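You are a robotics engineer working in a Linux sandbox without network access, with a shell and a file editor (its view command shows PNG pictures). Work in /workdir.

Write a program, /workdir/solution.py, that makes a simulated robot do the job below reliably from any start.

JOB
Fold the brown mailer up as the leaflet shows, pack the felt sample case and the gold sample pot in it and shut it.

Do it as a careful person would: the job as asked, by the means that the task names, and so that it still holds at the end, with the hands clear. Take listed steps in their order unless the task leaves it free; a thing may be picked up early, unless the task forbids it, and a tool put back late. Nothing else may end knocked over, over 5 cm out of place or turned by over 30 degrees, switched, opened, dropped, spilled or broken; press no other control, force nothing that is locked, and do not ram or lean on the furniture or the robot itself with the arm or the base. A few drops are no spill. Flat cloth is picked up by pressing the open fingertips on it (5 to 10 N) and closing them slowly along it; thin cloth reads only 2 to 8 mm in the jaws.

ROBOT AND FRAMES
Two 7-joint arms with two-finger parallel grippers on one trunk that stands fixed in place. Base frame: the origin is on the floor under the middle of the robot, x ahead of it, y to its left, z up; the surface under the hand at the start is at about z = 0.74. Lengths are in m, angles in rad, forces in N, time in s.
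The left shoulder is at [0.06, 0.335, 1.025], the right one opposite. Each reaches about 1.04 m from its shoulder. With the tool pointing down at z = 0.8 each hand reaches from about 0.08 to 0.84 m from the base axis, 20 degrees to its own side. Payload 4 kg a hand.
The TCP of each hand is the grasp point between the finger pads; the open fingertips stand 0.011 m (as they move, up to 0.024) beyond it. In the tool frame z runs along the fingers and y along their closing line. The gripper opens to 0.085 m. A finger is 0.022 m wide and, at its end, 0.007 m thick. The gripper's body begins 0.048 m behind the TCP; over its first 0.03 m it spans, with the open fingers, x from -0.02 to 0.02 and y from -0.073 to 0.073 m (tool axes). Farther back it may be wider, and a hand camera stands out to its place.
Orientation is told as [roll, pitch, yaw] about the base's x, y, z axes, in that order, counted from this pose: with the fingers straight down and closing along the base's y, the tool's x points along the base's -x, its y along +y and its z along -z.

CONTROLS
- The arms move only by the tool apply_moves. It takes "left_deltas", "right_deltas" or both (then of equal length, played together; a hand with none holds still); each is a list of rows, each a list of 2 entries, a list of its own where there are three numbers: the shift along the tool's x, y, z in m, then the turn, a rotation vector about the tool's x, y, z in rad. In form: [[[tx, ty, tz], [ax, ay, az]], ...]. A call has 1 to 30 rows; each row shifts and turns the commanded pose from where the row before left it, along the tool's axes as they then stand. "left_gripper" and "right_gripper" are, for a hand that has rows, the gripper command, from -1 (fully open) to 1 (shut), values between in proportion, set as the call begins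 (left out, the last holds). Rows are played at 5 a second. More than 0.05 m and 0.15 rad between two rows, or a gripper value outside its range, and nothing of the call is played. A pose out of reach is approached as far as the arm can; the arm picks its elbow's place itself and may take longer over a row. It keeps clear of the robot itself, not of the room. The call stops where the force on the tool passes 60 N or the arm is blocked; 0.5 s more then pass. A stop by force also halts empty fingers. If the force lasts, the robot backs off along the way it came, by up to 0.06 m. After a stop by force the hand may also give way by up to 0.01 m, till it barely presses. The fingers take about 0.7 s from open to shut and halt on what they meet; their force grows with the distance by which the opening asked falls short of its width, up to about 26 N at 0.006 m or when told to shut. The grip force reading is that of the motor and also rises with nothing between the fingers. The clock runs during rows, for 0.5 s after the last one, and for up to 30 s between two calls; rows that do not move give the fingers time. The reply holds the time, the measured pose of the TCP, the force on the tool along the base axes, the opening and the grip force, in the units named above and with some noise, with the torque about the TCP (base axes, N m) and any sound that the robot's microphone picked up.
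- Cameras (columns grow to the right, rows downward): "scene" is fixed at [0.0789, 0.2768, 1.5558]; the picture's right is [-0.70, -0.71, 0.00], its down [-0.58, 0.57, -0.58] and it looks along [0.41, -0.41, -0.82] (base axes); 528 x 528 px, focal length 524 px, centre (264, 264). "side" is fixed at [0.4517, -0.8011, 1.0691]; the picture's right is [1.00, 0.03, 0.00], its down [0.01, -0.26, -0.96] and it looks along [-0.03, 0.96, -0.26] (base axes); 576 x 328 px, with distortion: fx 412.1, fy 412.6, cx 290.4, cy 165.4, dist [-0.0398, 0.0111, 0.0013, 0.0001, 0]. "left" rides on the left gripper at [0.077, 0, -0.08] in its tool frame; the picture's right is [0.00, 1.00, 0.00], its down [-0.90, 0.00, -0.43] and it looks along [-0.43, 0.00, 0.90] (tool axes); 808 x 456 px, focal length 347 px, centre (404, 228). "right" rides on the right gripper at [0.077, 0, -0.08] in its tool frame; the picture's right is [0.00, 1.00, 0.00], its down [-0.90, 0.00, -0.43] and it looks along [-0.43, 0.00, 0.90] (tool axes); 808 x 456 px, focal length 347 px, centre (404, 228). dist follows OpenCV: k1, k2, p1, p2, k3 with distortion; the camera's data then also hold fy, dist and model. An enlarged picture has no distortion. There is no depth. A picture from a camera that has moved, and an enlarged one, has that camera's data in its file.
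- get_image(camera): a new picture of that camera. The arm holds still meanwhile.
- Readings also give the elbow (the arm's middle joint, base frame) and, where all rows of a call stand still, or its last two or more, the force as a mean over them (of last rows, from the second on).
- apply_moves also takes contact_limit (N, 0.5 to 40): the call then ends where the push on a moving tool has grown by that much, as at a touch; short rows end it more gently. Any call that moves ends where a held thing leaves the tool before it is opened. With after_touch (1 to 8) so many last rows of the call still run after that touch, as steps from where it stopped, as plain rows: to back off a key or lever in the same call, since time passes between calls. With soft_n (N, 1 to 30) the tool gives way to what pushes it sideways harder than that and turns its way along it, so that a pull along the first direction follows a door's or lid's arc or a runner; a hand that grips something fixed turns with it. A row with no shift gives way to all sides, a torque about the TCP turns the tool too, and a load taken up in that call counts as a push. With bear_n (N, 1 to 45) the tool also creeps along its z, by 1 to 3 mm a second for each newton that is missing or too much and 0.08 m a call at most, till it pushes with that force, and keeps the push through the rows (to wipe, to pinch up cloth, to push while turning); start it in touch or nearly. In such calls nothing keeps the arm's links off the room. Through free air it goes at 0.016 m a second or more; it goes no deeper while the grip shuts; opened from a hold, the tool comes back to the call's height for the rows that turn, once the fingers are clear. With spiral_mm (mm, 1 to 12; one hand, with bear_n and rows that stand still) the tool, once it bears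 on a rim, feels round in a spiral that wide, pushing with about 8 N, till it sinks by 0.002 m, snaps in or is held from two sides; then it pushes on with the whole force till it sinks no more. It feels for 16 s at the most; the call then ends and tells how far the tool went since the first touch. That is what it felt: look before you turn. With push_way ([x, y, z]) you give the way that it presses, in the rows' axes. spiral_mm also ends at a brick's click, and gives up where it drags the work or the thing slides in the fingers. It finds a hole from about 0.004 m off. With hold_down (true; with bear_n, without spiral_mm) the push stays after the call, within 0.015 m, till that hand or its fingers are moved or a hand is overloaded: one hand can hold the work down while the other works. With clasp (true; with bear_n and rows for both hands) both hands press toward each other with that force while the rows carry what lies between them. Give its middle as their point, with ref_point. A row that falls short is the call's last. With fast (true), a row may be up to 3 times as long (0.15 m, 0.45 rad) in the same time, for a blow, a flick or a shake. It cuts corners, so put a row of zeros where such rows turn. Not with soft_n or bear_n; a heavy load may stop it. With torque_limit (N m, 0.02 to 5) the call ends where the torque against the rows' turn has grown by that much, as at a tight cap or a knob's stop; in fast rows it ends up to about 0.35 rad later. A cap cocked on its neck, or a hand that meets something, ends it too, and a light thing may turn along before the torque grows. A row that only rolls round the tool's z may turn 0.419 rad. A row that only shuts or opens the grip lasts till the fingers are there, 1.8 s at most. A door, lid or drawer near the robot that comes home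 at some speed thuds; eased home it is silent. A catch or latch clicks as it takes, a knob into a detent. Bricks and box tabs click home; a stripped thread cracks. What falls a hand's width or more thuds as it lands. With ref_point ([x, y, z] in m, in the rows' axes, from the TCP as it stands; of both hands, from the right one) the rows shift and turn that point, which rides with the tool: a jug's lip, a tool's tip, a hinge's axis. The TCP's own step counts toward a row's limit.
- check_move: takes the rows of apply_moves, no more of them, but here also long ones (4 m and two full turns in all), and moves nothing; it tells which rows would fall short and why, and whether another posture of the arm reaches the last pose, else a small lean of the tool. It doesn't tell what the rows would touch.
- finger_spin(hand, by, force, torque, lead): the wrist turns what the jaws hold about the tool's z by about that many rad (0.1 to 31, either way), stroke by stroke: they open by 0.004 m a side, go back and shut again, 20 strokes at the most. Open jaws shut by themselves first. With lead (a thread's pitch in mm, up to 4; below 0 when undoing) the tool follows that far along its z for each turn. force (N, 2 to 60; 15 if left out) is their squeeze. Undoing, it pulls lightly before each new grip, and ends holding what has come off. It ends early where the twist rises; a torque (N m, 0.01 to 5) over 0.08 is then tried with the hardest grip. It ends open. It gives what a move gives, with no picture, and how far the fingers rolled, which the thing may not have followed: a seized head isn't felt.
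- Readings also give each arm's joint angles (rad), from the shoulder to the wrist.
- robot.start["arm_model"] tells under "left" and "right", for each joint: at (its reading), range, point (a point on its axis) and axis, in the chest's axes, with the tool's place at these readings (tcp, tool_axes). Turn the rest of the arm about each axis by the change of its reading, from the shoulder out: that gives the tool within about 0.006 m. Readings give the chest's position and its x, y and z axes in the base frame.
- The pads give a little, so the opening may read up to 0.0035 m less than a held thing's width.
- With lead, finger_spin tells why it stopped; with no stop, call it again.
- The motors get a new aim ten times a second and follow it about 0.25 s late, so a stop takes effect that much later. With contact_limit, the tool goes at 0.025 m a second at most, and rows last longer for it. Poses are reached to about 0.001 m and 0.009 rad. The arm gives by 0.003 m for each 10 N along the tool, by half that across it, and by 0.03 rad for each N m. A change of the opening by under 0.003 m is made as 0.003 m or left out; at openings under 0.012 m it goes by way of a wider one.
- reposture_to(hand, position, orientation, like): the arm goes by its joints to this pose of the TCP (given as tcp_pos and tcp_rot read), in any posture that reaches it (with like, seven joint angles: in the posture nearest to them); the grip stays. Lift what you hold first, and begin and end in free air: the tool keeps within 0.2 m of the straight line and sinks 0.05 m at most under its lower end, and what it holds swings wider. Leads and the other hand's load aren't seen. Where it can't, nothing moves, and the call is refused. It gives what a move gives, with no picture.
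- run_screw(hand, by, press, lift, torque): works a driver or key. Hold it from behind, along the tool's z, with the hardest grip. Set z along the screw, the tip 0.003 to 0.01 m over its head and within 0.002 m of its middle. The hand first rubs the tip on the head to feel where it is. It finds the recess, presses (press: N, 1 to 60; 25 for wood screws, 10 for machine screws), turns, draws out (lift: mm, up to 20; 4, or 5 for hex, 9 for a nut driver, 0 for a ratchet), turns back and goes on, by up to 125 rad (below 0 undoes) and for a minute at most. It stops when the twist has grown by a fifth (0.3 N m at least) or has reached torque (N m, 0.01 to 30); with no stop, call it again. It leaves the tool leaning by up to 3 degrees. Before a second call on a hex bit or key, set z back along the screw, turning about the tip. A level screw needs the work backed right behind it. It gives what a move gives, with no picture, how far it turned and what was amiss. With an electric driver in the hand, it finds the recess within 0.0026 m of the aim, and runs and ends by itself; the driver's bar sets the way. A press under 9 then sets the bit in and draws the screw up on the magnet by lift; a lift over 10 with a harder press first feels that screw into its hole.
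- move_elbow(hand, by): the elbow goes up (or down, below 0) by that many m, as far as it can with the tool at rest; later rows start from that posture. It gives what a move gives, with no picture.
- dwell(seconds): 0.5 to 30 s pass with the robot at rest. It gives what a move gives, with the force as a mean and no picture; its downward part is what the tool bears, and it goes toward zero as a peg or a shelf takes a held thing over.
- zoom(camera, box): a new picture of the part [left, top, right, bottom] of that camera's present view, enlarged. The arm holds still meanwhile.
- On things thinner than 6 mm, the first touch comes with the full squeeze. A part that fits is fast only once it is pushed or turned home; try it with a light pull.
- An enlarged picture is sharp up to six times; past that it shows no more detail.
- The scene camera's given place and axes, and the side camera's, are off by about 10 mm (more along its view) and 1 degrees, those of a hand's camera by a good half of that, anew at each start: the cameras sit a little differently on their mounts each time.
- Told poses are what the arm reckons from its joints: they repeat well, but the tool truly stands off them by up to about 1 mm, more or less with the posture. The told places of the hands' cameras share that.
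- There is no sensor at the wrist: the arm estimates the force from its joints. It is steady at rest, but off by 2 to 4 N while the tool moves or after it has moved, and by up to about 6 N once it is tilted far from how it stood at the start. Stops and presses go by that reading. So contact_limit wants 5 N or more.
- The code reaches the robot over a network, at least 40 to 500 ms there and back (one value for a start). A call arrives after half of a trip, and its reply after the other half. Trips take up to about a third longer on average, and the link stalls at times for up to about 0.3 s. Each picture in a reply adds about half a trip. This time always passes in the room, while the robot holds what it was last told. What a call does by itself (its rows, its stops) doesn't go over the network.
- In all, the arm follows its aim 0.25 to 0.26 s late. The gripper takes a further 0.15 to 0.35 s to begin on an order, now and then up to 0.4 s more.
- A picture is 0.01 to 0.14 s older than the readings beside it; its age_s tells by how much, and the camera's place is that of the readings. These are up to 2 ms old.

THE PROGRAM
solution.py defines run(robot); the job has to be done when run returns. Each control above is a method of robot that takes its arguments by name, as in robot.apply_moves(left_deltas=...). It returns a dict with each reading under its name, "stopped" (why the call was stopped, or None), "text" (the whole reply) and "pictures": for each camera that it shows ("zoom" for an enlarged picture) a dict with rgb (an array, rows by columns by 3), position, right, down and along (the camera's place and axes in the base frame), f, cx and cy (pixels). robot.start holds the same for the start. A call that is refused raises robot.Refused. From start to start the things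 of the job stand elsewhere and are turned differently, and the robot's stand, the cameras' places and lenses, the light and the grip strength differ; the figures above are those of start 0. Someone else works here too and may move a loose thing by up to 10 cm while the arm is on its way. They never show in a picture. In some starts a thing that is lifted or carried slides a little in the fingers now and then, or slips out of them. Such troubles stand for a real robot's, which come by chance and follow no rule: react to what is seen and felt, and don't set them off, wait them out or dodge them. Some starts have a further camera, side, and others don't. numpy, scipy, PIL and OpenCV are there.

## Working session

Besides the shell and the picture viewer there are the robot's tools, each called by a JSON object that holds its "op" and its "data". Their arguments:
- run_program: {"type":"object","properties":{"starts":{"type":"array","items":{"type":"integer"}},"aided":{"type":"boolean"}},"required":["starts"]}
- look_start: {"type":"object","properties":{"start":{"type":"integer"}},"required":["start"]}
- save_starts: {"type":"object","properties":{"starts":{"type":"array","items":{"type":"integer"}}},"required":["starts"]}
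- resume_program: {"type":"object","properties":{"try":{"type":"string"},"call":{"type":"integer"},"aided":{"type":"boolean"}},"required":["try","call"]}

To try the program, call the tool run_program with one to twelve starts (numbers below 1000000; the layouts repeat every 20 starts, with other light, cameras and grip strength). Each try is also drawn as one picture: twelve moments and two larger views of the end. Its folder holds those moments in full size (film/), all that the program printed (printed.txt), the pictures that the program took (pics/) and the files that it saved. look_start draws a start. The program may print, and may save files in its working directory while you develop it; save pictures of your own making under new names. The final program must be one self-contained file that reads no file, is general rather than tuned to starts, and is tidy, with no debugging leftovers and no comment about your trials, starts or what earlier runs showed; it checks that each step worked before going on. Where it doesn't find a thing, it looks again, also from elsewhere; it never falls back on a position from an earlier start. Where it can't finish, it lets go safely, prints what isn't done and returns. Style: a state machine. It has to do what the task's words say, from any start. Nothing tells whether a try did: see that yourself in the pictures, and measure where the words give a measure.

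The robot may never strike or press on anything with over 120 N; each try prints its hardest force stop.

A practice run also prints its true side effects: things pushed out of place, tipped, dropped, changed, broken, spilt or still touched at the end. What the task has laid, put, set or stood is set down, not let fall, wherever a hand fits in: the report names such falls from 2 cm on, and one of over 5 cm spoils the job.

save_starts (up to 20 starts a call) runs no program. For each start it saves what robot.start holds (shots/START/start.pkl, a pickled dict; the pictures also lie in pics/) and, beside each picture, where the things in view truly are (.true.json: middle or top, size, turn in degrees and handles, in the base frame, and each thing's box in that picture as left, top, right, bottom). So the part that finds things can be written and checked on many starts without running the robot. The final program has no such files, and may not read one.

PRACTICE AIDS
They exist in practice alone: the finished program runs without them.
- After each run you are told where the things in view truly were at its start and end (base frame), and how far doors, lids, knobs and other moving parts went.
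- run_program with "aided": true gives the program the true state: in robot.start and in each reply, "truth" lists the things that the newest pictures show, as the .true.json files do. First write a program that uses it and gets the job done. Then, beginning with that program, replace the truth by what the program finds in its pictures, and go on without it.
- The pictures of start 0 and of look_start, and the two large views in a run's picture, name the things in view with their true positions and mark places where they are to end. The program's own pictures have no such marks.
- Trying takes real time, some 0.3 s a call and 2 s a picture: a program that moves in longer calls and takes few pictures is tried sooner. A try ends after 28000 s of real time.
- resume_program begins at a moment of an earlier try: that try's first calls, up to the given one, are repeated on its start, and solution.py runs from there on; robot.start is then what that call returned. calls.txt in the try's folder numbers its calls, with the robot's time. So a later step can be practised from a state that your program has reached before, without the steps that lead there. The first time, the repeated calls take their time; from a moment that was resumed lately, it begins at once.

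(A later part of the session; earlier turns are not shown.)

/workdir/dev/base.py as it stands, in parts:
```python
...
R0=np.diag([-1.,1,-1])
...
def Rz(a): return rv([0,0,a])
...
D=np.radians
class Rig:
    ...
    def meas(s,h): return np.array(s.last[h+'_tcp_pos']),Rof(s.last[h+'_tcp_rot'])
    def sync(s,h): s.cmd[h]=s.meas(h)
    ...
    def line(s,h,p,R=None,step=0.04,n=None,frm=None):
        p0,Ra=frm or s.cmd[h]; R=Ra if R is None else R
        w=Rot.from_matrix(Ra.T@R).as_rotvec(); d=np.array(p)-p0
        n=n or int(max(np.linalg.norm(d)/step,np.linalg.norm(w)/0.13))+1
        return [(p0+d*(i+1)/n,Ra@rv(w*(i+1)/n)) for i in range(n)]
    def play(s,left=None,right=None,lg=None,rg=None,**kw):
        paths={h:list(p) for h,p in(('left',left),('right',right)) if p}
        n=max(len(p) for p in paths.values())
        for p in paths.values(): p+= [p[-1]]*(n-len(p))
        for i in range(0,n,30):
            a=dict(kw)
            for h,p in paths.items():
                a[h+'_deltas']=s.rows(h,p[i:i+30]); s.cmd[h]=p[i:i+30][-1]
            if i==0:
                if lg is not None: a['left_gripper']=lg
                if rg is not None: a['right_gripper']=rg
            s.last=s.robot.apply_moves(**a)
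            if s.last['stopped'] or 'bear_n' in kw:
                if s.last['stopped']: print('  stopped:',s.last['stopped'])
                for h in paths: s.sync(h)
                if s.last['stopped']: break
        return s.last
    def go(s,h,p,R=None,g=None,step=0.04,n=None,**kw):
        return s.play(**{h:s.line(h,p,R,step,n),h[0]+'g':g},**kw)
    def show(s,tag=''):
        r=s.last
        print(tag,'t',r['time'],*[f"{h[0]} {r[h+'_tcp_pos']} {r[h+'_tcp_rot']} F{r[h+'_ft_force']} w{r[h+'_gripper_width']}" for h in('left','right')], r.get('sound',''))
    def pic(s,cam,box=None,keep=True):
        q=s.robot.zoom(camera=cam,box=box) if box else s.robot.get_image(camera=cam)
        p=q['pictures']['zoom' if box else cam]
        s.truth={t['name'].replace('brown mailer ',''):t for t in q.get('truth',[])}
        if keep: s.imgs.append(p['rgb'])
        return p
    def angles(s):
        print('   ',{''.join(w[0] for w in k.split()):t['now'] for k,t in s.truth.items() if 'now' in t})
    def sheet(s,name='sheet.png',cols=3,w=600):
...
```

```bash
cd /workdir; cat runs/005_start14/calls.txt | tr '\n' ';'
```

```text
1 1.9 s apply_moves;2 3.7 s apply_moves;3 3.9 s get_image;4 4.2 s zoom;5 6.5 s apply_moves;6 6.6 s get_image;7 6.9 s zoom;8 9.3 s apply_moves;9 9.5 s get_image;10 9.8 s zoom;11 12.9 s apply_moves;12 13.0 s get_image;13 13.3 s zoom;14 15.9 s apply_moves;15 19.3 s apply_moves;16 21.6 s apply_moves;17 21.8 s zoom;18 25.7 s apply_moves;19 25.8 s zoom;20 28.6 s apply_moves;21 28.7 s zoom;22 28.9 s zoom;
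```

View /workdir/runs/005_start14/sheet.png

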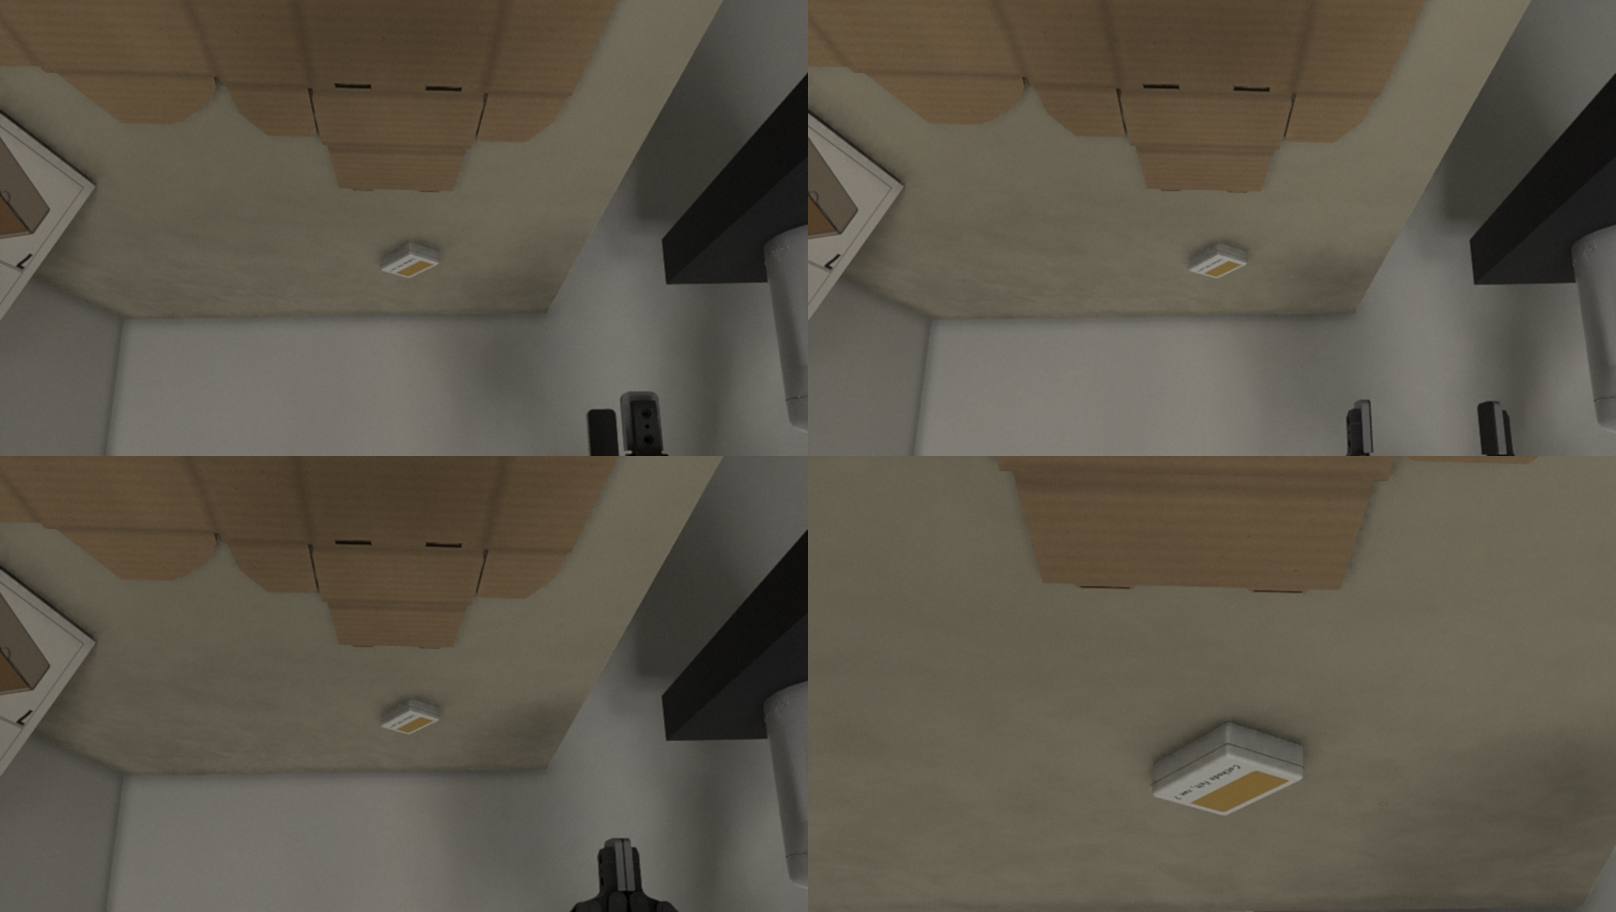

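```bash
cd /workdir; cat > dev/rect.py <<'E'
import pickle,numpy as np,cv2
from PIL import Image
pics=pickle.load(open('runs/005_start14/tops.pkl','rb'))
for p in pics: print(p['position'],p['along'],p['f'])
def rect(p,c,yaw,z=0.743,x0=-0.24,x1=0.24,y0=-0.13,y1=0.29,s=3000):
    X,Y=np.meshgrid(np.arange(x0,x1,1/s),np.arange(y1,y0,-1/s))
    a=np.radians(yaw)
    P=np.stack([c[0]+X*np.cos(a)-Y*np.sin(a),c[1]+X*np.sin(a)+Y*np.cos(a),0*X+z],-1)-p['position']
    d=P@p['along']
    u=P@p['right']/d*p['f']+p['cx']-0.5; v=P@p['down']/d*p['f']+p['cy']-0.5
    return cv2.remap(p['rgb'],u.astype('f'),v.astype('f'),cv2.INTER_CUBIC)
a=rect(pics[1],[0.466,-0.018],-97); b=rect(pics[3],[0.466,-0.018],-97)
o=np.where((a.sum(2)>0)[...,None],a,b)
o=np.clip(o*1.7,0,255).astype('uint8')
for x in np.arange(-0.22,0.23,0.02):
    cv2.putText(o,f'{x*1000:.0f}',(int((x+0.24)*3000)-12,1250),0,0.45,(255,255,0),1); cv2.line(o,(int((x+0.24)*3000),1228),(int((x+0.24)*3000),1238),(255,255,0))
for y in np.arange(-0.12,0.29,0.02):
    cv2.putText(o,f'{y*1000:.0f}',(12,int((0.29-y)*3000)+4),0,0.45,(255,255,0),1); cv2.line(o,(0,int((0.29-y)*3000)),(10,int((0.29-y)*3000)),(255,255,0))
Image.fromarray(o).save('t.png')
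E
python3 dev/rect.py
```

```text
[ 0.465  -0.0185  0.9889] [-0.004  -0.0014 -1.    ] 347.3
[ 0.4653 -0.0183  0.989 ] [-0.0024 -0.0027 -1.    ] 637.8
[ 0.5085 -0.023   0.9893] [ 0.0057 -0.002  -1.    ] 347.3
[ 0.5085 -0.023   0.9893] [ 0.0058 -0.0021 -1.    ] 637.8
[0.3571 0.1466 0.9878] [ 0.0057 -0.002  -1.    ] 347.3
[0.3574 0.1461 0.9877] [ 4.7e-03 -9.0e-04 -1.0e+00] 637.8
[ 0.3222 -0.1514  0.9891] [ 0.0045 -0.0018 -1.    ] 347.3
[ 0.3223 -0.1503  0.9891] [ 0.0044 -0.0016 -1.    ] 637.8
```

View /workdir/t.png

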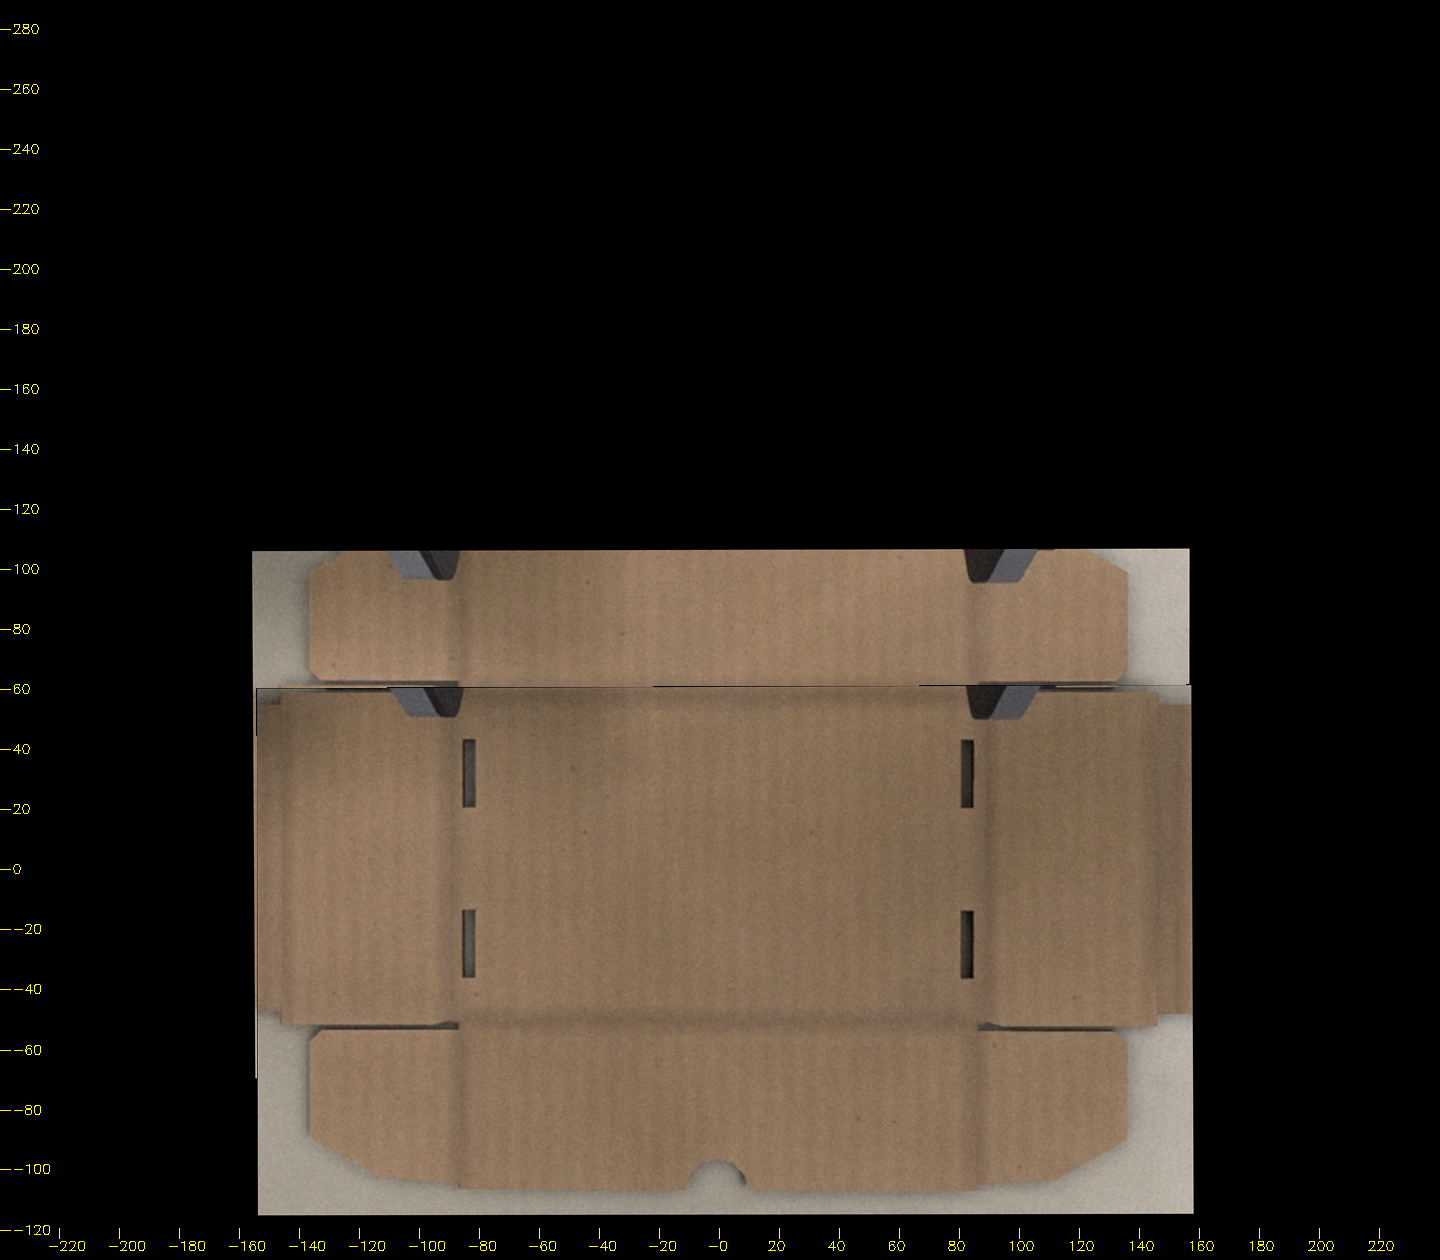

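```bash
cd /workdir; cat > dev/geo.py <<'E'
import json,glob,numpy as np,collections
from scipy.optimize import least_squares
S=[]
for s in range(20):
    th={}
    for f in glob.glob(f'shots/{s}/pics/*.true.json'):
        for t in json.load(open(f))['things']: th[t['name'].replace('brown mailer ','')]=t
    S.append(th)
keys=sorted({(n,k) for th in S for n,t in th.items() if 'pivot' in t for k in('pivot','centre','handles') if k in t})
poses=[np.array([*th['brown mailer']['centre'][:2],np.radians(th['brown mailer']['yaw'])]) for th in S]
def get(th,n,k):
    v=th[n][k]; return np.array(v[0] if k=='handles' else v)[:2]
for it in range(10):
    M={}
    for n,k in keys:
        L=[]
        for th,p in zip(S,poses):
            if n in th:
                d=get(th,n,k)-p[:2]; c,s=np.cos(p[2]),np.sin(p[2]); L.append([c*d[0]+s*d[1],-s*d[0]+c*d[1]])
        M[n,k]=(np.mean(L,0),np.std(L,0),len(L))
    for i,th in enumerate(S):
        def f(p):
            c,s=np.cos(p[2]),np.sin(p[2]); R=np.array([[c,-s],[s,c]])
            return np.concatenate([p[:2]+R@M[n,k][0]-get(th,n,k) for n,k in keys if n in th]+[p[:2]-th['brown mailer']['centre'][:2]])
        poses[i]=least_squares(f,poses[i]).x
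for k,v in M.items(): print(k,np.round(v[0]*1000,1),np.round(v[1]*1000,1),v[2])
np.save('dev/true_poses.npy',np.array(poses))
names=collections.Counter(n for th in S for n in th); print(names)
E
python3 dev/geo.py
```

```text
('back wall', 'centre') [ 0.  86.2] [0.2 0.2] 18
('back wall', 'pivot') [-0.1 56.4] [0.3 0.3] 18
('front wall', 'centre') [ -0.  -85.8] [0.2 0.2] 8
('front wall', 'pivot') [ -0.2 -56.6] [0.2 0.3] 8
('left back ear', 'centre') [-114.9   84.7] [0.3 0.3] 18
('left back ear', 'handles') [-134.5   80.8] [0.3 0.3] 18
('left back ear', 'pivot') [-90.   86.7] [0.3 0.2] 18
('left front ear', 'centre') [-114.8  -84.5] [0.2 0.3] 9
('left front ear', 'handles') [-134.5  -80.6] [0.3 0.2] 9
('left front ear', 'pivot') [-90.1 -86.7] [0.2 0.3] 9
('left inner wall', 'centre') [-1.883e+02  1.000e-01] [0.3 0.2] 15
('left inner wall', 'handles') [-2.094e+02  2.000e-01] [0.3 0.2] 15
('left inner wall', 'pivot') [-1.591e+02  1.000e-01] [0.2 0.3] 15
('left lid wing', 'centre') [-103.6  171.4] [0.3 0.2] 16
('left lid wing', 'handles') [-123.9  183.1] [0.3 0.3] 16
('left lid wing', 'pivot') [-82.  168.8] [0.2 0.3] 16
('left outer wall', 'centre') [-1.231e+02  1.000e-01] [0.3 0.3] 18
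('left outer wall', 'pivot') [-93.3   0.1] [0.2 0.3] 18
('left wall top', 'centre') [-1.56e+02 -1.00e-01] [0.3 0.2] 17
('left wall top', 'pivot') [-1.524e+02  1.000e-01] [0.3 0.3] 17
('lid', 'centre') [1.000e-01 1.704e+02] [0.3 0.3] 14
('lid', 'pivot') [1.000e-01 1.157e+02] [0.3 0.2] 14
('right back ear', 'centre') [114.9  84.5] [0.3 0.3] 20
('right back ear', 'handles') [134.4  80.7] [0.3 0.3] 20
('right back ear', 'pivot') [89.8 86.6] [0.3 0.3] 20
('right front ear', 'centre') [114.6 -84.8] [0.3 0.2] 12
('right front ear', 'handles') [134.2 -80.8] [0.3 0.3] 12
('right front ear', 'pivot') [ 89.9 -86.9] [0.3 0.2] 12
('right inner wall', 'centre') [188.   -0.2] [0.3 0.3] 18
('right inner wall', 'handles') [ 2.093e+02 -2.000e-01] [0.3 0.3] 18
('right inner wall', 'pivot') [ 1.591e+02 -1.000e-01] [0.2 0.3] 18
('right lid wing', 'centre') [103.6 171.1] [0.2 0.2] 8
('right lid wing', 'handles') [124.1 182.8] [0.2 0.2] 8
('right lid wing', 'pivot') [ 82.3 168.8] [0.2 0.3] 8
('right outer wall', 'centre') [123.  -0.] [0.3 0.2] 19
('right outer wall', 'pivot') [93.2 -0. ] [0.2 0.2] 19
('right wall top', 'centre') [155.8  -0.3] [0.2 0.3] 18
('right wall top', 'pivot') [ 1.522e+02 -1.000e-01] [0.3 0.3] 18
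('tuck flap', 'centre') [2.000e-01 2.513e+02] [0.3 0.3] 10
('tuck flap', 'handles') [ -0.  269.3] [0.3 0.3] 10
('tuck flap', 'pivot') [-1.00e-01  2.25e+02] [0.2 0.2] 10
Counter({'brown mailer': 20, 'felt sample case': 20, 'inside': 20, 'gold sample pot': 20, 'right back ear': 20, 'right outer wall': 19, 'left back ear': 18, 'right inner wall': 18, 'right wall top': 18, 'left outer wall': 18, 'back wall': 18, 'left wall top': 17, 'left lid wing': 16, 'left inner wall': 15, 'lid': 14, 'right front ear': 12, 'tuck flap': 10, 'left front ear': 9, 'front wall': 8, 'right lid wing': 8, 'mailer leaflet': 2})
```

```bash
cd /workdir; python3 - <<'E'
s=open('dev/base.py').read()
s=s.replace("""            if s.last['stopped'] or 'bear_n' in kw:
                if s.last['stopped']: print('  stopped:',s.last['stopped'])
""","""            for l in s.last['text'].split('\\n'):
                if not l.startswith(('time','left_','right_','chest','left joints','right joints')): print('  #',l[:220])
            for h in paths:
                e=np.linalg.norm(s.meas(h)[0]-s.cmd[h][0])
                if e>0.008 and not s.last['stopped']: print('  !off',h,round(e,4)); s.sync(h)
            if s.last['stopped'] or 'bear_n' in kw:
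""")
open('dev/base.py','w').write(s)
E
cat > dev/e2.py <<'E'
def run(robot):
    g=Rig(robot)
    c=np.array([0.466,-0.018,0]); B=Rz(D(-96.6))
    W=lambda x,y,z: c+B@np.array([x,y,0])/1000+[0,0,0.74+z/1000]
    R=Rz(D(-6.6))@R0
    g.play(left=g.line('left',W(-60,20,45),R),right=g.line('right',W(60,-135,45),R),lg=1,rg=1); g.show()
    g.go('left',W(-60,20,15),n=10,contact_limit=6); g.show('touch base')
    g.go('left',g.cmd['left'][0],n=3); g.show('zero rows')
    g.go('right',W(60,-135,15),n=10,contact_limit=6); g.show('touch table')
    g.go('right',g.cmd['right'][0],n=3); g.show('zero rows')
    for k in range(5):
        g.go('right',g.cmd['right'][0]+[0,0,0.0005],n=1); g.last=robot.dwell(seconds=0.5); g.show('up')
    g.go('left',g.cmd['left'][0],n=3,bear_n=12,hold_down=True); g.show('hold')
    g.pic('scene',[100,220,320,400]); g.angles()
    g.pic('side',[150,130,400,300]); g.angles()
    g.pic('left');g.pic('right')
    g.sheet(cols=2,w=700)
E
cat dev/base.py dev/e2.py > solution.py
```

```text
(no output)
```

{"op": "run_program", "data": {"starts": [14], "aided": true}}

```text
start 14: the program ran to its end; ended at 24 s after 20 calls; force stops 0; side effects: assay box is still touched; picture: runs/006_start14/film.png
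truly, at the start (base frame, m): brown mailer middle [0.466, -0.018, 0.741], turned -97.0 degrees; felt sample case middle [0.491, 0.345, 0.748], turned 49.0 degrees; brown mailer inside top [0.47, -0.018, 0.743], turned -97.0 degrees; gold sample pot middle [0.426, -0.306, 0.748], turned 153.0 degrees; brown mailer left inner wall middle [0.488, 0.169, 0.741], turned to 0.0 degrees (shut 90.0, open 0.0); brown mailer left wall top middle [0.484, 0.137, 0.741], turned to 0.0 degrees (shut 90.0, open 0.0); brown mailer left outer wall middle [0.481, 0.105, 0.741], turned to -0.0 degrees (shut 90.0, open 0.0); brown mailer left back ear middle [0.564, 0.087, 0.741], turned to 0.0 degrees (shut 90.0, open 0.0); brown mailer left front ear middle [0.396, 0.106, 0.741], turned to -0.0 degrees (shut 90.0, open 0.0); brown mailer left lid wing middle [0.649, 0.066, 0.741], turned to 0.0 degrees (shut 90.0, open 0.0); brown mailer right inner wall middle [0.445, -0.205, 0.741], turned to 0.0 degrees (shut 90.0, open 0.0); brown mailer right wall top middle [0.448, -0.172, 0.741], turned to 0.0 degrees (shut 90.0, open 0.0); brown mailer back wall middle [0.552, -0.028, 0.741], turned to -0.0 degrees (shut 90.0, open 0.0); brown mailer right outer wall middle [0.452, -0.14, 0.741], turned to -0.0 degrees (shut 90.0, open 0.0); brown mailer right back ear middle [0.537, -0.141, 0.741], turned to 0.0 degrees (shut 90.0, open 0.0); brown mailer front wall middle [0.381, -0.008, 0.741], turned to 0.0 degrees (shut 90.0, open 0.0)
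truly, at the end (base frame, m): brown mailer middle [0.467, -0.018, 0.741], turned -97.0 degrees; felt sample case middle [0.491, 0.345, 0.748], turned 49.0 degrees; brown mailer inside top [0.471, -0.018, 0.743], turned -97.0 degrees; gold sample pot middle [0.426, -0.306, 0.748], turned 153.0 degrees; brown mailer left outer wall middle [0.481, 0.104, 0.741], turned to 0.0 degrees (shut 90.0, open 0.0); brown mailer right front ear middle [0.369, -0.122, 0.742], turned to -0.0 degrees (shut 90.0, open 0.0); brown mailer front wall middle [0.381, -0.008, 0.742], turned to 0.0 degrees (shut 90.0, open 0.0); brown mailer left back ear middle [0.564, 0.087, 0.741], turned to 0.0 degrees (shut 90.0, open 0.0); brown mailer back wall middle [0.552, -0.028, 0.741], turned to 0.0 degrees (shut 90.0, open 0.0); brown mailer left wall top middle [0.485, 0.137, 0.742], turned to -0.0 degrees (shut 90.0, open 0.0); brown mailer left front ear middle [0.396, 0.106, 0.742], turned to 0.0 degrees (shut 90.0, open 0.0); brown mailer left inner wall middle [0.488, 0.169, 0.742], turned to -0.0 degrees (shut 90.0, open 0.0); brown mailer right outer wall middle [0.452, -0.14, 0.741], turned to 0.0 degrees (shut 90.0, open 0.0); brown mailer left lid wing middle [0.649, 0.065, 0.742], turned to 0.0 degrees (shut 90.0, open 0.0); brown mailer lid middle [0.636, -0.037, 0.742], turned to 0.0 degrees (shut 90.0, open 0.0); brown mailer right wall top middle [0.449, -0.173, 0.742], turned to -0.0 degrees (shut 90.0, open 0.0)
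truly, parts that move: brown mailer left inner wall turns from 90 (shut) to 0 (open) degrees: 0 at the start, 0 to 0 on the way, -0 at the end; brown mailer left wall top turns from 90 (shut) to 0 (open) degrees: 0 at the start, 0 to 0 on the way, -0 at the end; brown mailer left outer wall turns from 90 (shut) to 0 (open) degrees: -0 at the start, -0 to -0 on the way, 0 at the end; brown mailer left back ear turns from 90 (shut) to 0 (open) degrees: 0 at the start, 0 to 0 on the way, 0 at the end; brown mailer left front ear turns from 90 (shut) to 0 (open) degrees: -0 at the start, -0 to -0 on the way, 0 at the end; brown mailer left lid wing turns from 90 (shut) to 0 (open) degrees: 0 at the start, 0 to 0 on the way, 0 at the end; brown mailer right inner wall turns from 90 (shut) to 0 (open) degrees: 0 at the start, 0 to 0 on the way, 0 at the end; brown mailer right wall top turns from 90 (shut) to 0 (open) degrees: 0 at the start, 0 to 0 on the way, -0 at the end
 t 3.2 l [0.4927, 0.0391, 0.7848] [0.002, -0.002, -0.115] F[0.4, -1.5, -0.2] w0.0 r [0.3259, -0.0628, 0.785] [-0.004, 0.002, -0.11] F[0.4, -0.6, -0.8] w0.0 
  # stopped in row 8 (left hand): the force on the tool changed by as much as was asked; the commanded pose now lies on the row's line, as far along as the tool got
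touch base t 5.5 l [0.4922, 0.0393, 0.7673] [0.002, 0.0, -0.115] F[-0.1, -1.3, 1.8] w0.0 r [0.3257, -0.0627, 0.7849] [-0.004, 0.002, -0.11] F[0.5, -0.6, -0.9] w0.0 
zero rows t 6.8 l [0.4925, 0.0393, 0.7673] [0.002, 0.0, -0.115] F[0.3, -1.0, 1.5] w0.0 r [0.3257, -0.0627, 0.7849] [-0.004, 0.002, -0.11] F[0.4, -0.6, -0.9] w0.0 
  # stopped in row 9 (right hand): the force on the tool changed by as much as was asked; the commanded pose now lies on the row's line, as far along as the tool got
touch table t 9.2 l [0.4925, 0.0393, 0.7673] [0.002, 0.0, -0.115] F[0.0, -1.3, 1.5] w0.0 r [0.3249, -0.0621, 0.7638] [-0.004, 0.002, -0.11] F[-0.3, 0.0, 1.4] w0.0 
zero rows t 11.2 l [0.4925, 0.0393, 0.7673] [0.002, 0.0, -0.115] F[0.2, -1.0, 1.5] w0.0 r [0.3248, -0.0631, 0.7638] [-0.004, 0.002, -0.11] F[-0.5, 0.4, 0.7] w0.0 
up t 13.2 l [0.4925, 0.0393, 0.7673] [0.002, 0.0, -0.115] F[0.1, -1.3, 1.3] w0.0 r [0.3249, -0.0632, 0.7638] [-0.004, 0.002, -0.11] F[-0.5, 0.4, 0.7] w0.0 
up t 15.3 l [0.4925, 0.0393, 0.7673] [0.002, 0.0, -0.115] F[0.3, -1.0, 1.3] w0.0 r [0.3249, -0.0632, 0.7638] [-0.004, 0.002, -0.11] F[-0.5, 0.3, 0.8] w0.0 
up t 17.3 l [0.4925, 0.0393, 0.7673] [0.002, 0.0, -0.115] F[0.2, -1.2, 1.3] w0.0 r [0.325, -0.0633, 0.765] [-0.004, 0.002, -0.11] F[-0.7, 1.2, 0.7] w0.0 
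up t 19.3 l [0.4925, 0.0393, 0.7673] [0.002, 0.0, -0.115] F[0.1, -1.1, 1.4] w0.0 r [0.3251, -0.0632, 0.765] [-0.004, 0.002, -0.11] F[-0.6, 1.2, 0.8] w0.0 
up t 21.4 l [0.4925, 0.0393, 0.7673] [0.002, 0.0, -0.115] F[0.3, -1.1, 1.4] w0.0 r [0.3247, -0.0633, 0.766] [-0.004, 0.002, -0.11] F[-1.6, 2.6, 0.4] w0.0 
hold t 22.6 l [0.4927, 0.0392, 0.767] [0.003, -0.002, -0.115] F[-2.6, 1.3, 12.0] w0.0 r [0.3246, -0.0632, 0.7661] [-0.004, 0.002, -0.11] F[-1.7, 2.5, 0.3] w0.0 
    {'low': 0.0, 'rfe': -0.0, 'fw': 0.0, 'lbe': 0.0, 'bw': 0.0, 'lwt': -0.0, 'lfe': 0.0, 'liw': -0.0, 'row': 0.0, 'llw': 0.0, 'l': 0.0, 'rwt': -0.0}
    {'low': 0.0, 'rfe': -0.0, 'fw': 0.0, 'lbe': 0.0, 'bw': 0.0, 'lwt': -0.0, 'lfe': 0.0, 'liw': -0.0, 'row': 0.0, 'llw': 0.0, 'l': 0.0, 'rwt': -0.0}
```

View /workdir/runs/006_start14/sheet.png

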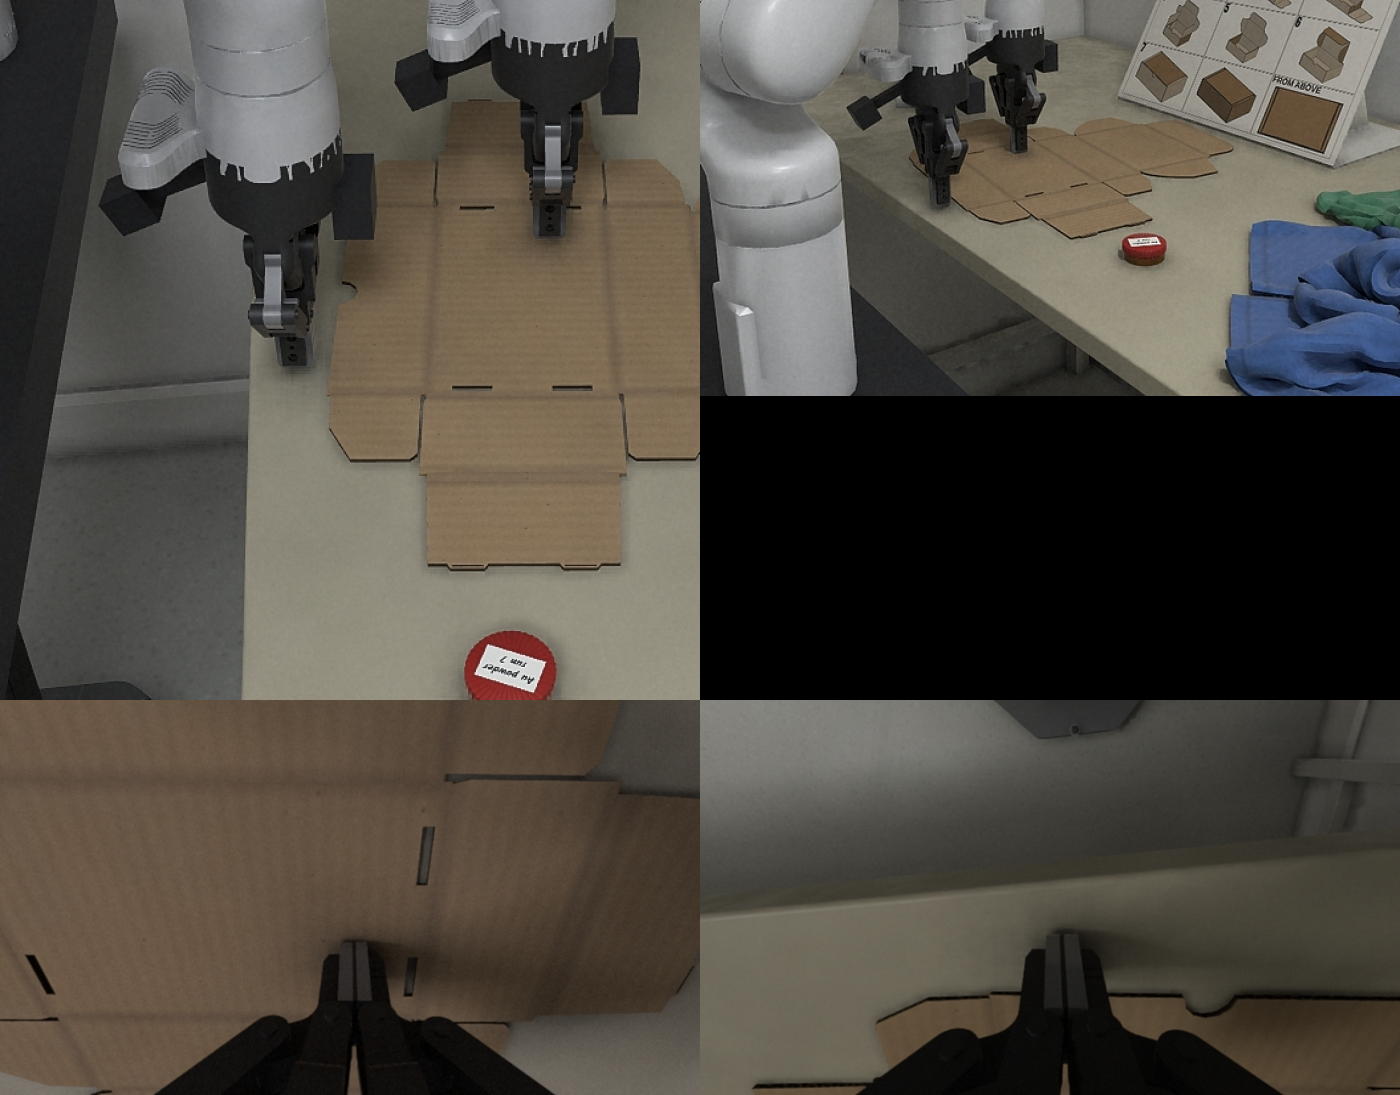

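```bash
cd /workdir; cat runs/006_start14/calls.txt | tr '\n' ';'
```

```text
1 3.2 s apply_moves;2 5.5 s apply_moves;3 6.8 s apply_moves;4 9.2 s apply_moves;5 11.2 s apply_moves;6 12.1 s apply_moves;7 13.2 s dwell;8 14.1 s apply_moves;9 15.3 s dwell;10 16.1 s apply_moves;11 17.3 s dwell;12 18.2 s apply_moves;13 19.3 s dwell;14 20.2 s apply_moves;15 21.4 s dwell;16 22.6 s apply_moves;17 22.8 s zoom;18 23.1 s zoom;19 23.3 s get_image;20 23.6 s get_image;
```

```bash
cd /workdir; cat > dev/e3.py <<'E'
def run(robot):
    g=Rig(robot)
    c=np.array([0.4665,-0.018,0]); B=Rz(D(-96.6))
    W=lambda x,y,z: c+B@np.array([x,y,0])/1000+[0,0,0.74+z/1000]
    R=Rz(D(-6.6))@R0
    def look(tag):
        g.show(tag); g.pic('scene',[130,240,270,380]); g.angles(); print('    box',g.truth['brown mailer']['centre'],g.truth['brown mailer']['yaw'],g.truth['brown mailer']['tilt'])
    g.go('right',W(60,-131,24.4),R,n=3)
    g.go('right',W(60,-125.3,24.4),R,n=4); look('edge')
    def arc(a0,a1,n,extra=1.0): return [(W(60,-56.5-58.8*np.cos(a)-11+extra,24.4+58.8*np.sin(a)),R) for a in D(np.linspace(a0,a1,n+1)[1:])]
    g.play(right=arc(0,10,4)); look('10')
    g.play(right=arc(10,35,6)); look('35')
    z=24.4+58.8*np.sin(D(35))
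    g.go('right',W(60,-125,z),R,n=4); look('release')
    g.go('right',W(60,-125,30),R,n=2)
    g.go('right',W(60,-100,45),R,n=4)
    g.go('right',W(60,-56.5-12.4,65),R,n=8); look('90')
    g.go('right',W(60,-130,65),R,n=5); look('release')
    g.last=robot.dwell(seconds=5); look('5s')
    g.go('right',W(60,-110,50),R,n=3)
    g.go('right',W(60,-56.5-12.4,65),R,n=5)
    g.go('right',W(60,-56.5-12.4+21,24+1.4+35),R,n=5); look('120')
    g.go('right',W(60,-110,65),R,n=5); look('release')
    g.go('right',W(60,-56.5-12.4,65),R,n=5)
    g.go('right',W(60,-56.5-12.4+35,24+1.4+22),R,n=5); look('145')
    g.go('right',W(60,-110,65),R,n=5); look('release')
    g.last=robot.dwell(seconds=20); look('20s')
    g.sheet(cols=4,w=400)
E
cat dev/base.py dev/e3.py > solution.py
```

```text
(no output)
```

{"op": "resume_program", "data": {"try": "006_start14", "call": 16, "aided": true}}

```text
start 14: the program ran to its end; ended at 77 s after 30 calls; force stops 0; side effects: assay box is still touched; picture: runs/007_start14/film.png
truly, at the start (base frame, m): brown mailer middle [0.466, -0.018, 0.741], turned -97.0 degrees; felt sample case middle [0.491, 0.345, 0.748], turned 49.0 degrees; brown mailer inside top [0.47, -0.018, 0.743], turned -97.0 degrees; gold sample pot middle [0.426, -0.306, 0.748], turned 153.0 degrees; brown mailer left inner wall middle [0.488, 0.169, 0.741], turned to 0.0 degrees (shut 90.0, open 0.0); brown mailer left wall top middle [0.484, 0.137, 0.741], turned to 0.0 degrees (shut 90.0, open 0.0); brown mailer left outer wall middle [0.481, 0.105, 0.741], turned to -0.0 degrees (shut 90.0, open 0.0); brown mailer left back ear middle [0.564, 0.087, 0.741], turned to 0.0 degrees (shut 90.0, open 0.0); brown mailer left front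 ear middle [0.396, 0.106, 0.741], turned to -0.0 degrees (shut 90.0, open 0.0); brown mailer left lid wing middle [0.649, 0.066, 0.741], turned to 0.0 degrees (shut 90.0, open 0.0); brown mailer right inner wall middle [0.445, -0.205, 0.741], turned to 0.0 degrees (shut 90.0, open 0.0); brown mailer right wall top middle [0.448, -0.172, 0.741], turned to 0.0 degrees (shut 90.0, open 0.0); brown mailer back wall middle [0.552, -0.028, 0.741], turned to -0.0 degrees (shut 90.0, open 0.0); brown mailer right outer wall middle [0.452, -0.14, 0.741], turned to -0.0 degrees (shut 90.0, open 0.0); brown mailer right back ear middle [0.537, -0.141, 0.741], turned to 0.0 degrees (shut 90.0, open 0.0); brown mailer front wall middle [0.381, -0.008, 0.741], turned to 0.0 degrees (shut 90.0, open 0.0)
truly, at the end (base frame, m): brown mailer middle [0.467, -0.018, 0.741], turned -97.0 degrees; felt sample case middle [0.491, 0.345, 0.748], turned 49.0 degrees; brown mailer inside top [0.471, -0.019, 0.743], turned -97.0 degrees; gold sample pot middle [0.426, -0.306, 0.748], turned 153.0 degrees; brown mailer left outer wall middle [0.481, 0.104, 0.741], turned to 0.0 degrees (shut 90.0, open 0.0); brown mailer right front ear middle [0.37, -0.123, 0.742], turned to 0.0 degrees (shut 90.0, open 0.0); brown mailer left back ear middle [0.565, 0.086, 0.742], turned to 0.0 degrees (shut 90.0, open 0.0); brown mailer front wall middle [0.382, -0.009, 0.742], turned to 0.8 degrees (shut 90.0, open 0.0); brown mailer back wall middle [0.553, -0.028, 0.741], turned to 0.0 degrees (shut 90.0, open 0.0); brown mailer left wall top middle [0.485, 0.137, 0.742], turned to -0.0 degrees (shut 90.0, open 0.0); brown mailer left front ear middle [0.396, 0.105, 0.742], turned to 0.0 degrees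 (shut 90.0, open 0.0); brown mailer left inner wall middle [0.489, 0.169, 0.742], turned to -0.0 degrees (shut 90.0, open 0.0); brown mailer right outer wall middle [0.453, -0.14, 0.741], turned to 0.0 degrees (shut 90.0, open 0.0); brown mailer right wall top middle [0.45, -0.173, 0.742], turned to -0.0 degrees (shut 90.0, open 0.0); brown mailer left lid wing middle [0.649, 0.065, 0.741], turned to 0.0 degrees (shut 90.0, open 0.0); brown mailer lid middle [0.637, -0.038, 0.742], turned to -0.0 degrees (shut 90.0, open 0.0)
truly, parts that move: brown mailer left inner wall turns from 90 (shut) to 0 (open) degrees: 0 at the start, 0 to 0 on the way, -0 at the end; brown mailer left wall top turns from 90 (shut) to 0 (open) degrees: 0 at the start, 0 to 0 on the way, -0 at the end; brown mailer left outer wall turns from 90 (shut) to 0 (open) degrees: -0 at the start, -0 to -0 on the way, 0 at the end; brown mailer left back ear turns from 90 (shut) to 0 (open) degrees: 0 at the start, 0 to 0 on the way, 0 at the end; brown mailer left front ear turns from 90 (shut) to 0 (open) degrees: -0 at the start, -0 to -0 on the way, 0 at the end; brown mailer left lid wing turns from 90 (shut) to 0 (open) degrees: 0 at the start, 0 to 0 on the way, 0 at the end; brown mailer right inner wall turns from 90 (shut) to 0 (open) degrees: 0 at the start, 0 to 0 on the way, -0 at the end; brown mailer right wall top turns from 90 (shut) to 0 (open) degrees: 0 at the start, 0 to 0 on the way, -0 at the end
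: -0.0, 'llw': 0.0}
    box [0.467, -0.018, 0.741] -96.0 0
release t 37.9 l [0.4933, 0.0387, 0.767] [0.002, -0.003, -0.115] F[-1.6, 1.0, 11.5] w0.0 r [0.3308, -0.0632, 0.8052] [0.0, -0.004, -0.117] F[-1.2, -1.3, 0.8] w0.0 
    {'low': 0.0, 'lbe': 0.0, 'bw': 0.0, 'rfe': 0.0, 'fw': 0.8, 'lwt': -0.0, 'lfe': 0.0, 'liw': -0.0, 'row': 0.0, 'llw': 0.0, 'l': -0.0, 'rwt': -0.0}
    box [0.467, -0.018, 0.741] -96.0 0
5s t 43.8 l [0.4934, 0.0387, 0.767] [0.002, -0.003, -0.115] F[-1.6, 0.9, 11.3] w0.0 r [0.3309, -0.0632, 0.805] [0.0, 0.0, -0.117] F[-1.1, -1.3, 0.7] w0.0 
    {'low': 0.0, 'lbe': 0.0, 'bw': 0.0, 'rfe': 0.0, 'fw': 0.8, 'lwt': -0.0, 'lfe': 0.0, 'liw': -0.0, 'row': 0.0, 'llw': 0.0, 'l': -0.0, 'rwt': -0.0}
    box [0.467, -0.018, 0.741] -96.0 0
120 t 48.8 l [0.4934, 0.0386, 0.767] [0.002, -0.003, -0.115] F[-1.4, 0.6, 11.1] w0.0 r [0.4122, -0.072, 0.8009] [-0.002, 0.0, -0.117] F[-2.6, -1.7, -0.9] w0.0 
    {'low': 0.0, 'rfe': 0.0, 'lbe': 0.0, 'fw': 0.8, 'bw': 0.0, 'row': 0.0, 'lwt': -0.0, 'lfe': 0.0, 'rwt': -0.0, 'liw': -0.0, 'riw': -0.0, 'rbe': 0.0}
    box [0.467, -0.018, 0.741] -96.0 0
release t 50.7 l [0.4936, 0.0386, 0.767] [0.002, -0.003, -0.115] F[-1.4, 0.8, 11.4] w0.0 r [0.3504, -0.0655, 0.8048] [0.0, -0.002, -0.117] F[1.0, -0.9, 0.0] w0.0 
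    {'low': 0.0, 'rfe': 0.0, 'lbe': 0.0, 'fw': 0.8, 'bw': 0.0, 'lwt': -0.0, 'lfe': 0.0, 'liw': -0.0, 'row': 0.0, 'rwt': -0.0, 'llw': 0.0, 'l': -0.0}
    box [0.467, -0.018, 0.741] -96.0 0
145 t 54.3 l [0.4936, 0.0386, 0.767] [0.002, -0.003, -0.115] F[-1.5, 0.5, 11.7] w0.0 r [0.4266, -0.0734, 0.7873] [-0.002, 0.0, -0.117] F[-0.2, 0.1, -1.2] w0.0 
    {'low': 0.0, 'row': 0.0, 'rfe': 0.0, 'lbe': 0.0, 'fw': 0.8, 'bw': 0.0, 'lwt': -0.0, 'rwt': -0.0, 'lfe': 0.0, 'liw': -0.0, 'rbe': 0.0, 'riw': -0.0}
    box [0.467, -0.018, 0.741] -97.0 0
release t 56.2 l [0.4936, 0.0386, 0.767] [0.002, -0.003, -0.115] F[-1.4, 0.6, 11.3] w0.0 r [0.3503, -0.0645, 0.8053] [0.0, -0.002, -0.117] F[0.9, -1.7, 1.2] w0.0 
    {'low': 0.0, 'rfe': 0.0, 'lbe': 0.0, 'fw': 0.8, 'bw': 0.0, 'lwt': -0.0, 'lfe': 0.0, 'liw': -0.0, 'row': 0.0, 'rwt': -0.0, 'llw': 0.0, 'l': -0.0}
    box [0.467, -0.018, 0.741] -97.0 0
20s t 77.1 l [0.4937, 0.0385, 0.767] [0.002, -0.003, -0.115] F[-1.3, 0.4, 11.3] w0.0 r [0.3507, -0.0645, 0.8053] [0.0, 0.0, -0.117] F[1.2, -1.9, 1.2] w0.0 
    {'low': 0.0, 'rfe': 0.0, 'lbe': 0.0, 'fw': 0.8, 'bw': 0.0, 'lwt': -0.0, 'lfe': 0.0, 'liw': -0.0, 'row': 0.0, 'rwt': -0.0, 'llw': 0.0, 'l': -0.0}
    box [0.467, -0.018, 0.741] -97.0 0
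```

```bash
cd /workdir; head -16 runs/007_start14/printed.txt | cut -c1-220
```

```text
edge t 25.4 l [0.4931, 0.0389, 0.7671] [0.003, -0.002, -0.115] F[-2.5, 0.8, 13.3] w0.0 r [0.3349, -0.0628, 0.7644] [-0.004, 0.002, -0.11] F[-0.6, 0.2, 1.5] w0.0 
    {'low': 0.0, 'rfe': 0.0, 'fw': 0.1, 'lbe': 0.0, 'bw': 0.0, 'lwt': -0.0, 'lfe': 0.0, 'liw': -0.0, 'row': -0.0, 'rwt': -0.0, 'llw': 0.0, 'l': 0.0}
    box [0.467, -0.018, 0.741] -97.0 0
10 t 27.2 l [0.4932, 0.0388, 0.767] [0.002, -0.003, -0.114] F[-1.7, 0.8, 11.4] w0.0 r [0.3364, -0.0633, 0.7751] [-0.002, 0.0, -0.119] F[-0.2, -1.2, 0.4] w0.0 
    {'low': 0.0, 'rfe': 0.0, 'fw': 0.8, 'lbe': 0.0, 'bw': 0.0, 'lwt': -0.0, 'lfe': 0.0, 'liw': -0.0, 'row': -0.0, 'llw': 0.0, 'rwt': -0.0, 'l': -0.0}
    box [0.467, -0.018, 0.741] -96.0 0
35 t 29.3 l [0.4933, 0.0388, 0.767] [0.002, -0.003, -0.115] F[-1.8, 0.7, 11.4] w0.0 r [0.3462, -0.064, 0.7989] [0.0, -0.002, -0.117] F[0.5, -1.4, -1.7] w0.0 
    {'low': 0.0, 'rfe': 0.0, 'fw': 0.8, 'lbe': 0.0, 'bw': 0.0, 'lwt': -0.0, 'lfe': 0.0, 'liw': -0.0, 'row': 0.0, 'llw': 0.0, 'rwt': -0.0, 'l': -0.0}
    box [0.467, -0.018, 0.741] -96.0 0
release t 31.0 l [0.4933, 0.0388, 0.767] [0.002, -0.003, -0.115] F[-1.7, 0.9, 11.6] w0.0 r [0.3355, -0.0635, 0.7985] [-0.002, -0.002, -0.117] F[0.5, -0.4, -0.6] w0.0 
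    {'low': 0.0, 'rfe': 0.0, 'lbe': 0.0, 'fw': 0.8, 'bw': 0.0, 'lwt': -0.0, 'lfe': 0.0, 'liw': -0.0, 'row': 0.0, 'llw': 0.0, 'l': -0.0, 'rwt': -0.0}
    box [0.467, -0.018, 0.741] -96.0 0
90 t 36.0 l [0.4933, 0.0387, 0.767] [0.002, -0.003, -0.115] F[-1.7, 0.8, 11.4] w0.0 r [0.3913, -0.0696, 0.8059] [0.0, 0.0, -0.117] F[0.6, -3.8, -2.6] w0.0 
    {'low': 0.0, 'rfe': 0.0, 'fw': 0.8, 'lbe': 0.0, 'bw': 0.0, 'lwt': -0.0, 'row': 0.0, 'lfe': 0.0, 'liw': -0.0, 'rwt': -0.0, 'riw': -0.0, 'llw': 0.0}
    box [0.467, -0.018, 0.741] -96.0 0
release t 37.9 l [0.4933, 0.0387, 0.767] [0.002, -0.003, -0.115] F[-1.6, 1.0, 11.5] w0.0 r [0.3308, -0.0632, 0.8052] [0.0, -0.004, -0.117] F[-1.2, -1.3, 0.8] w0.0 
```

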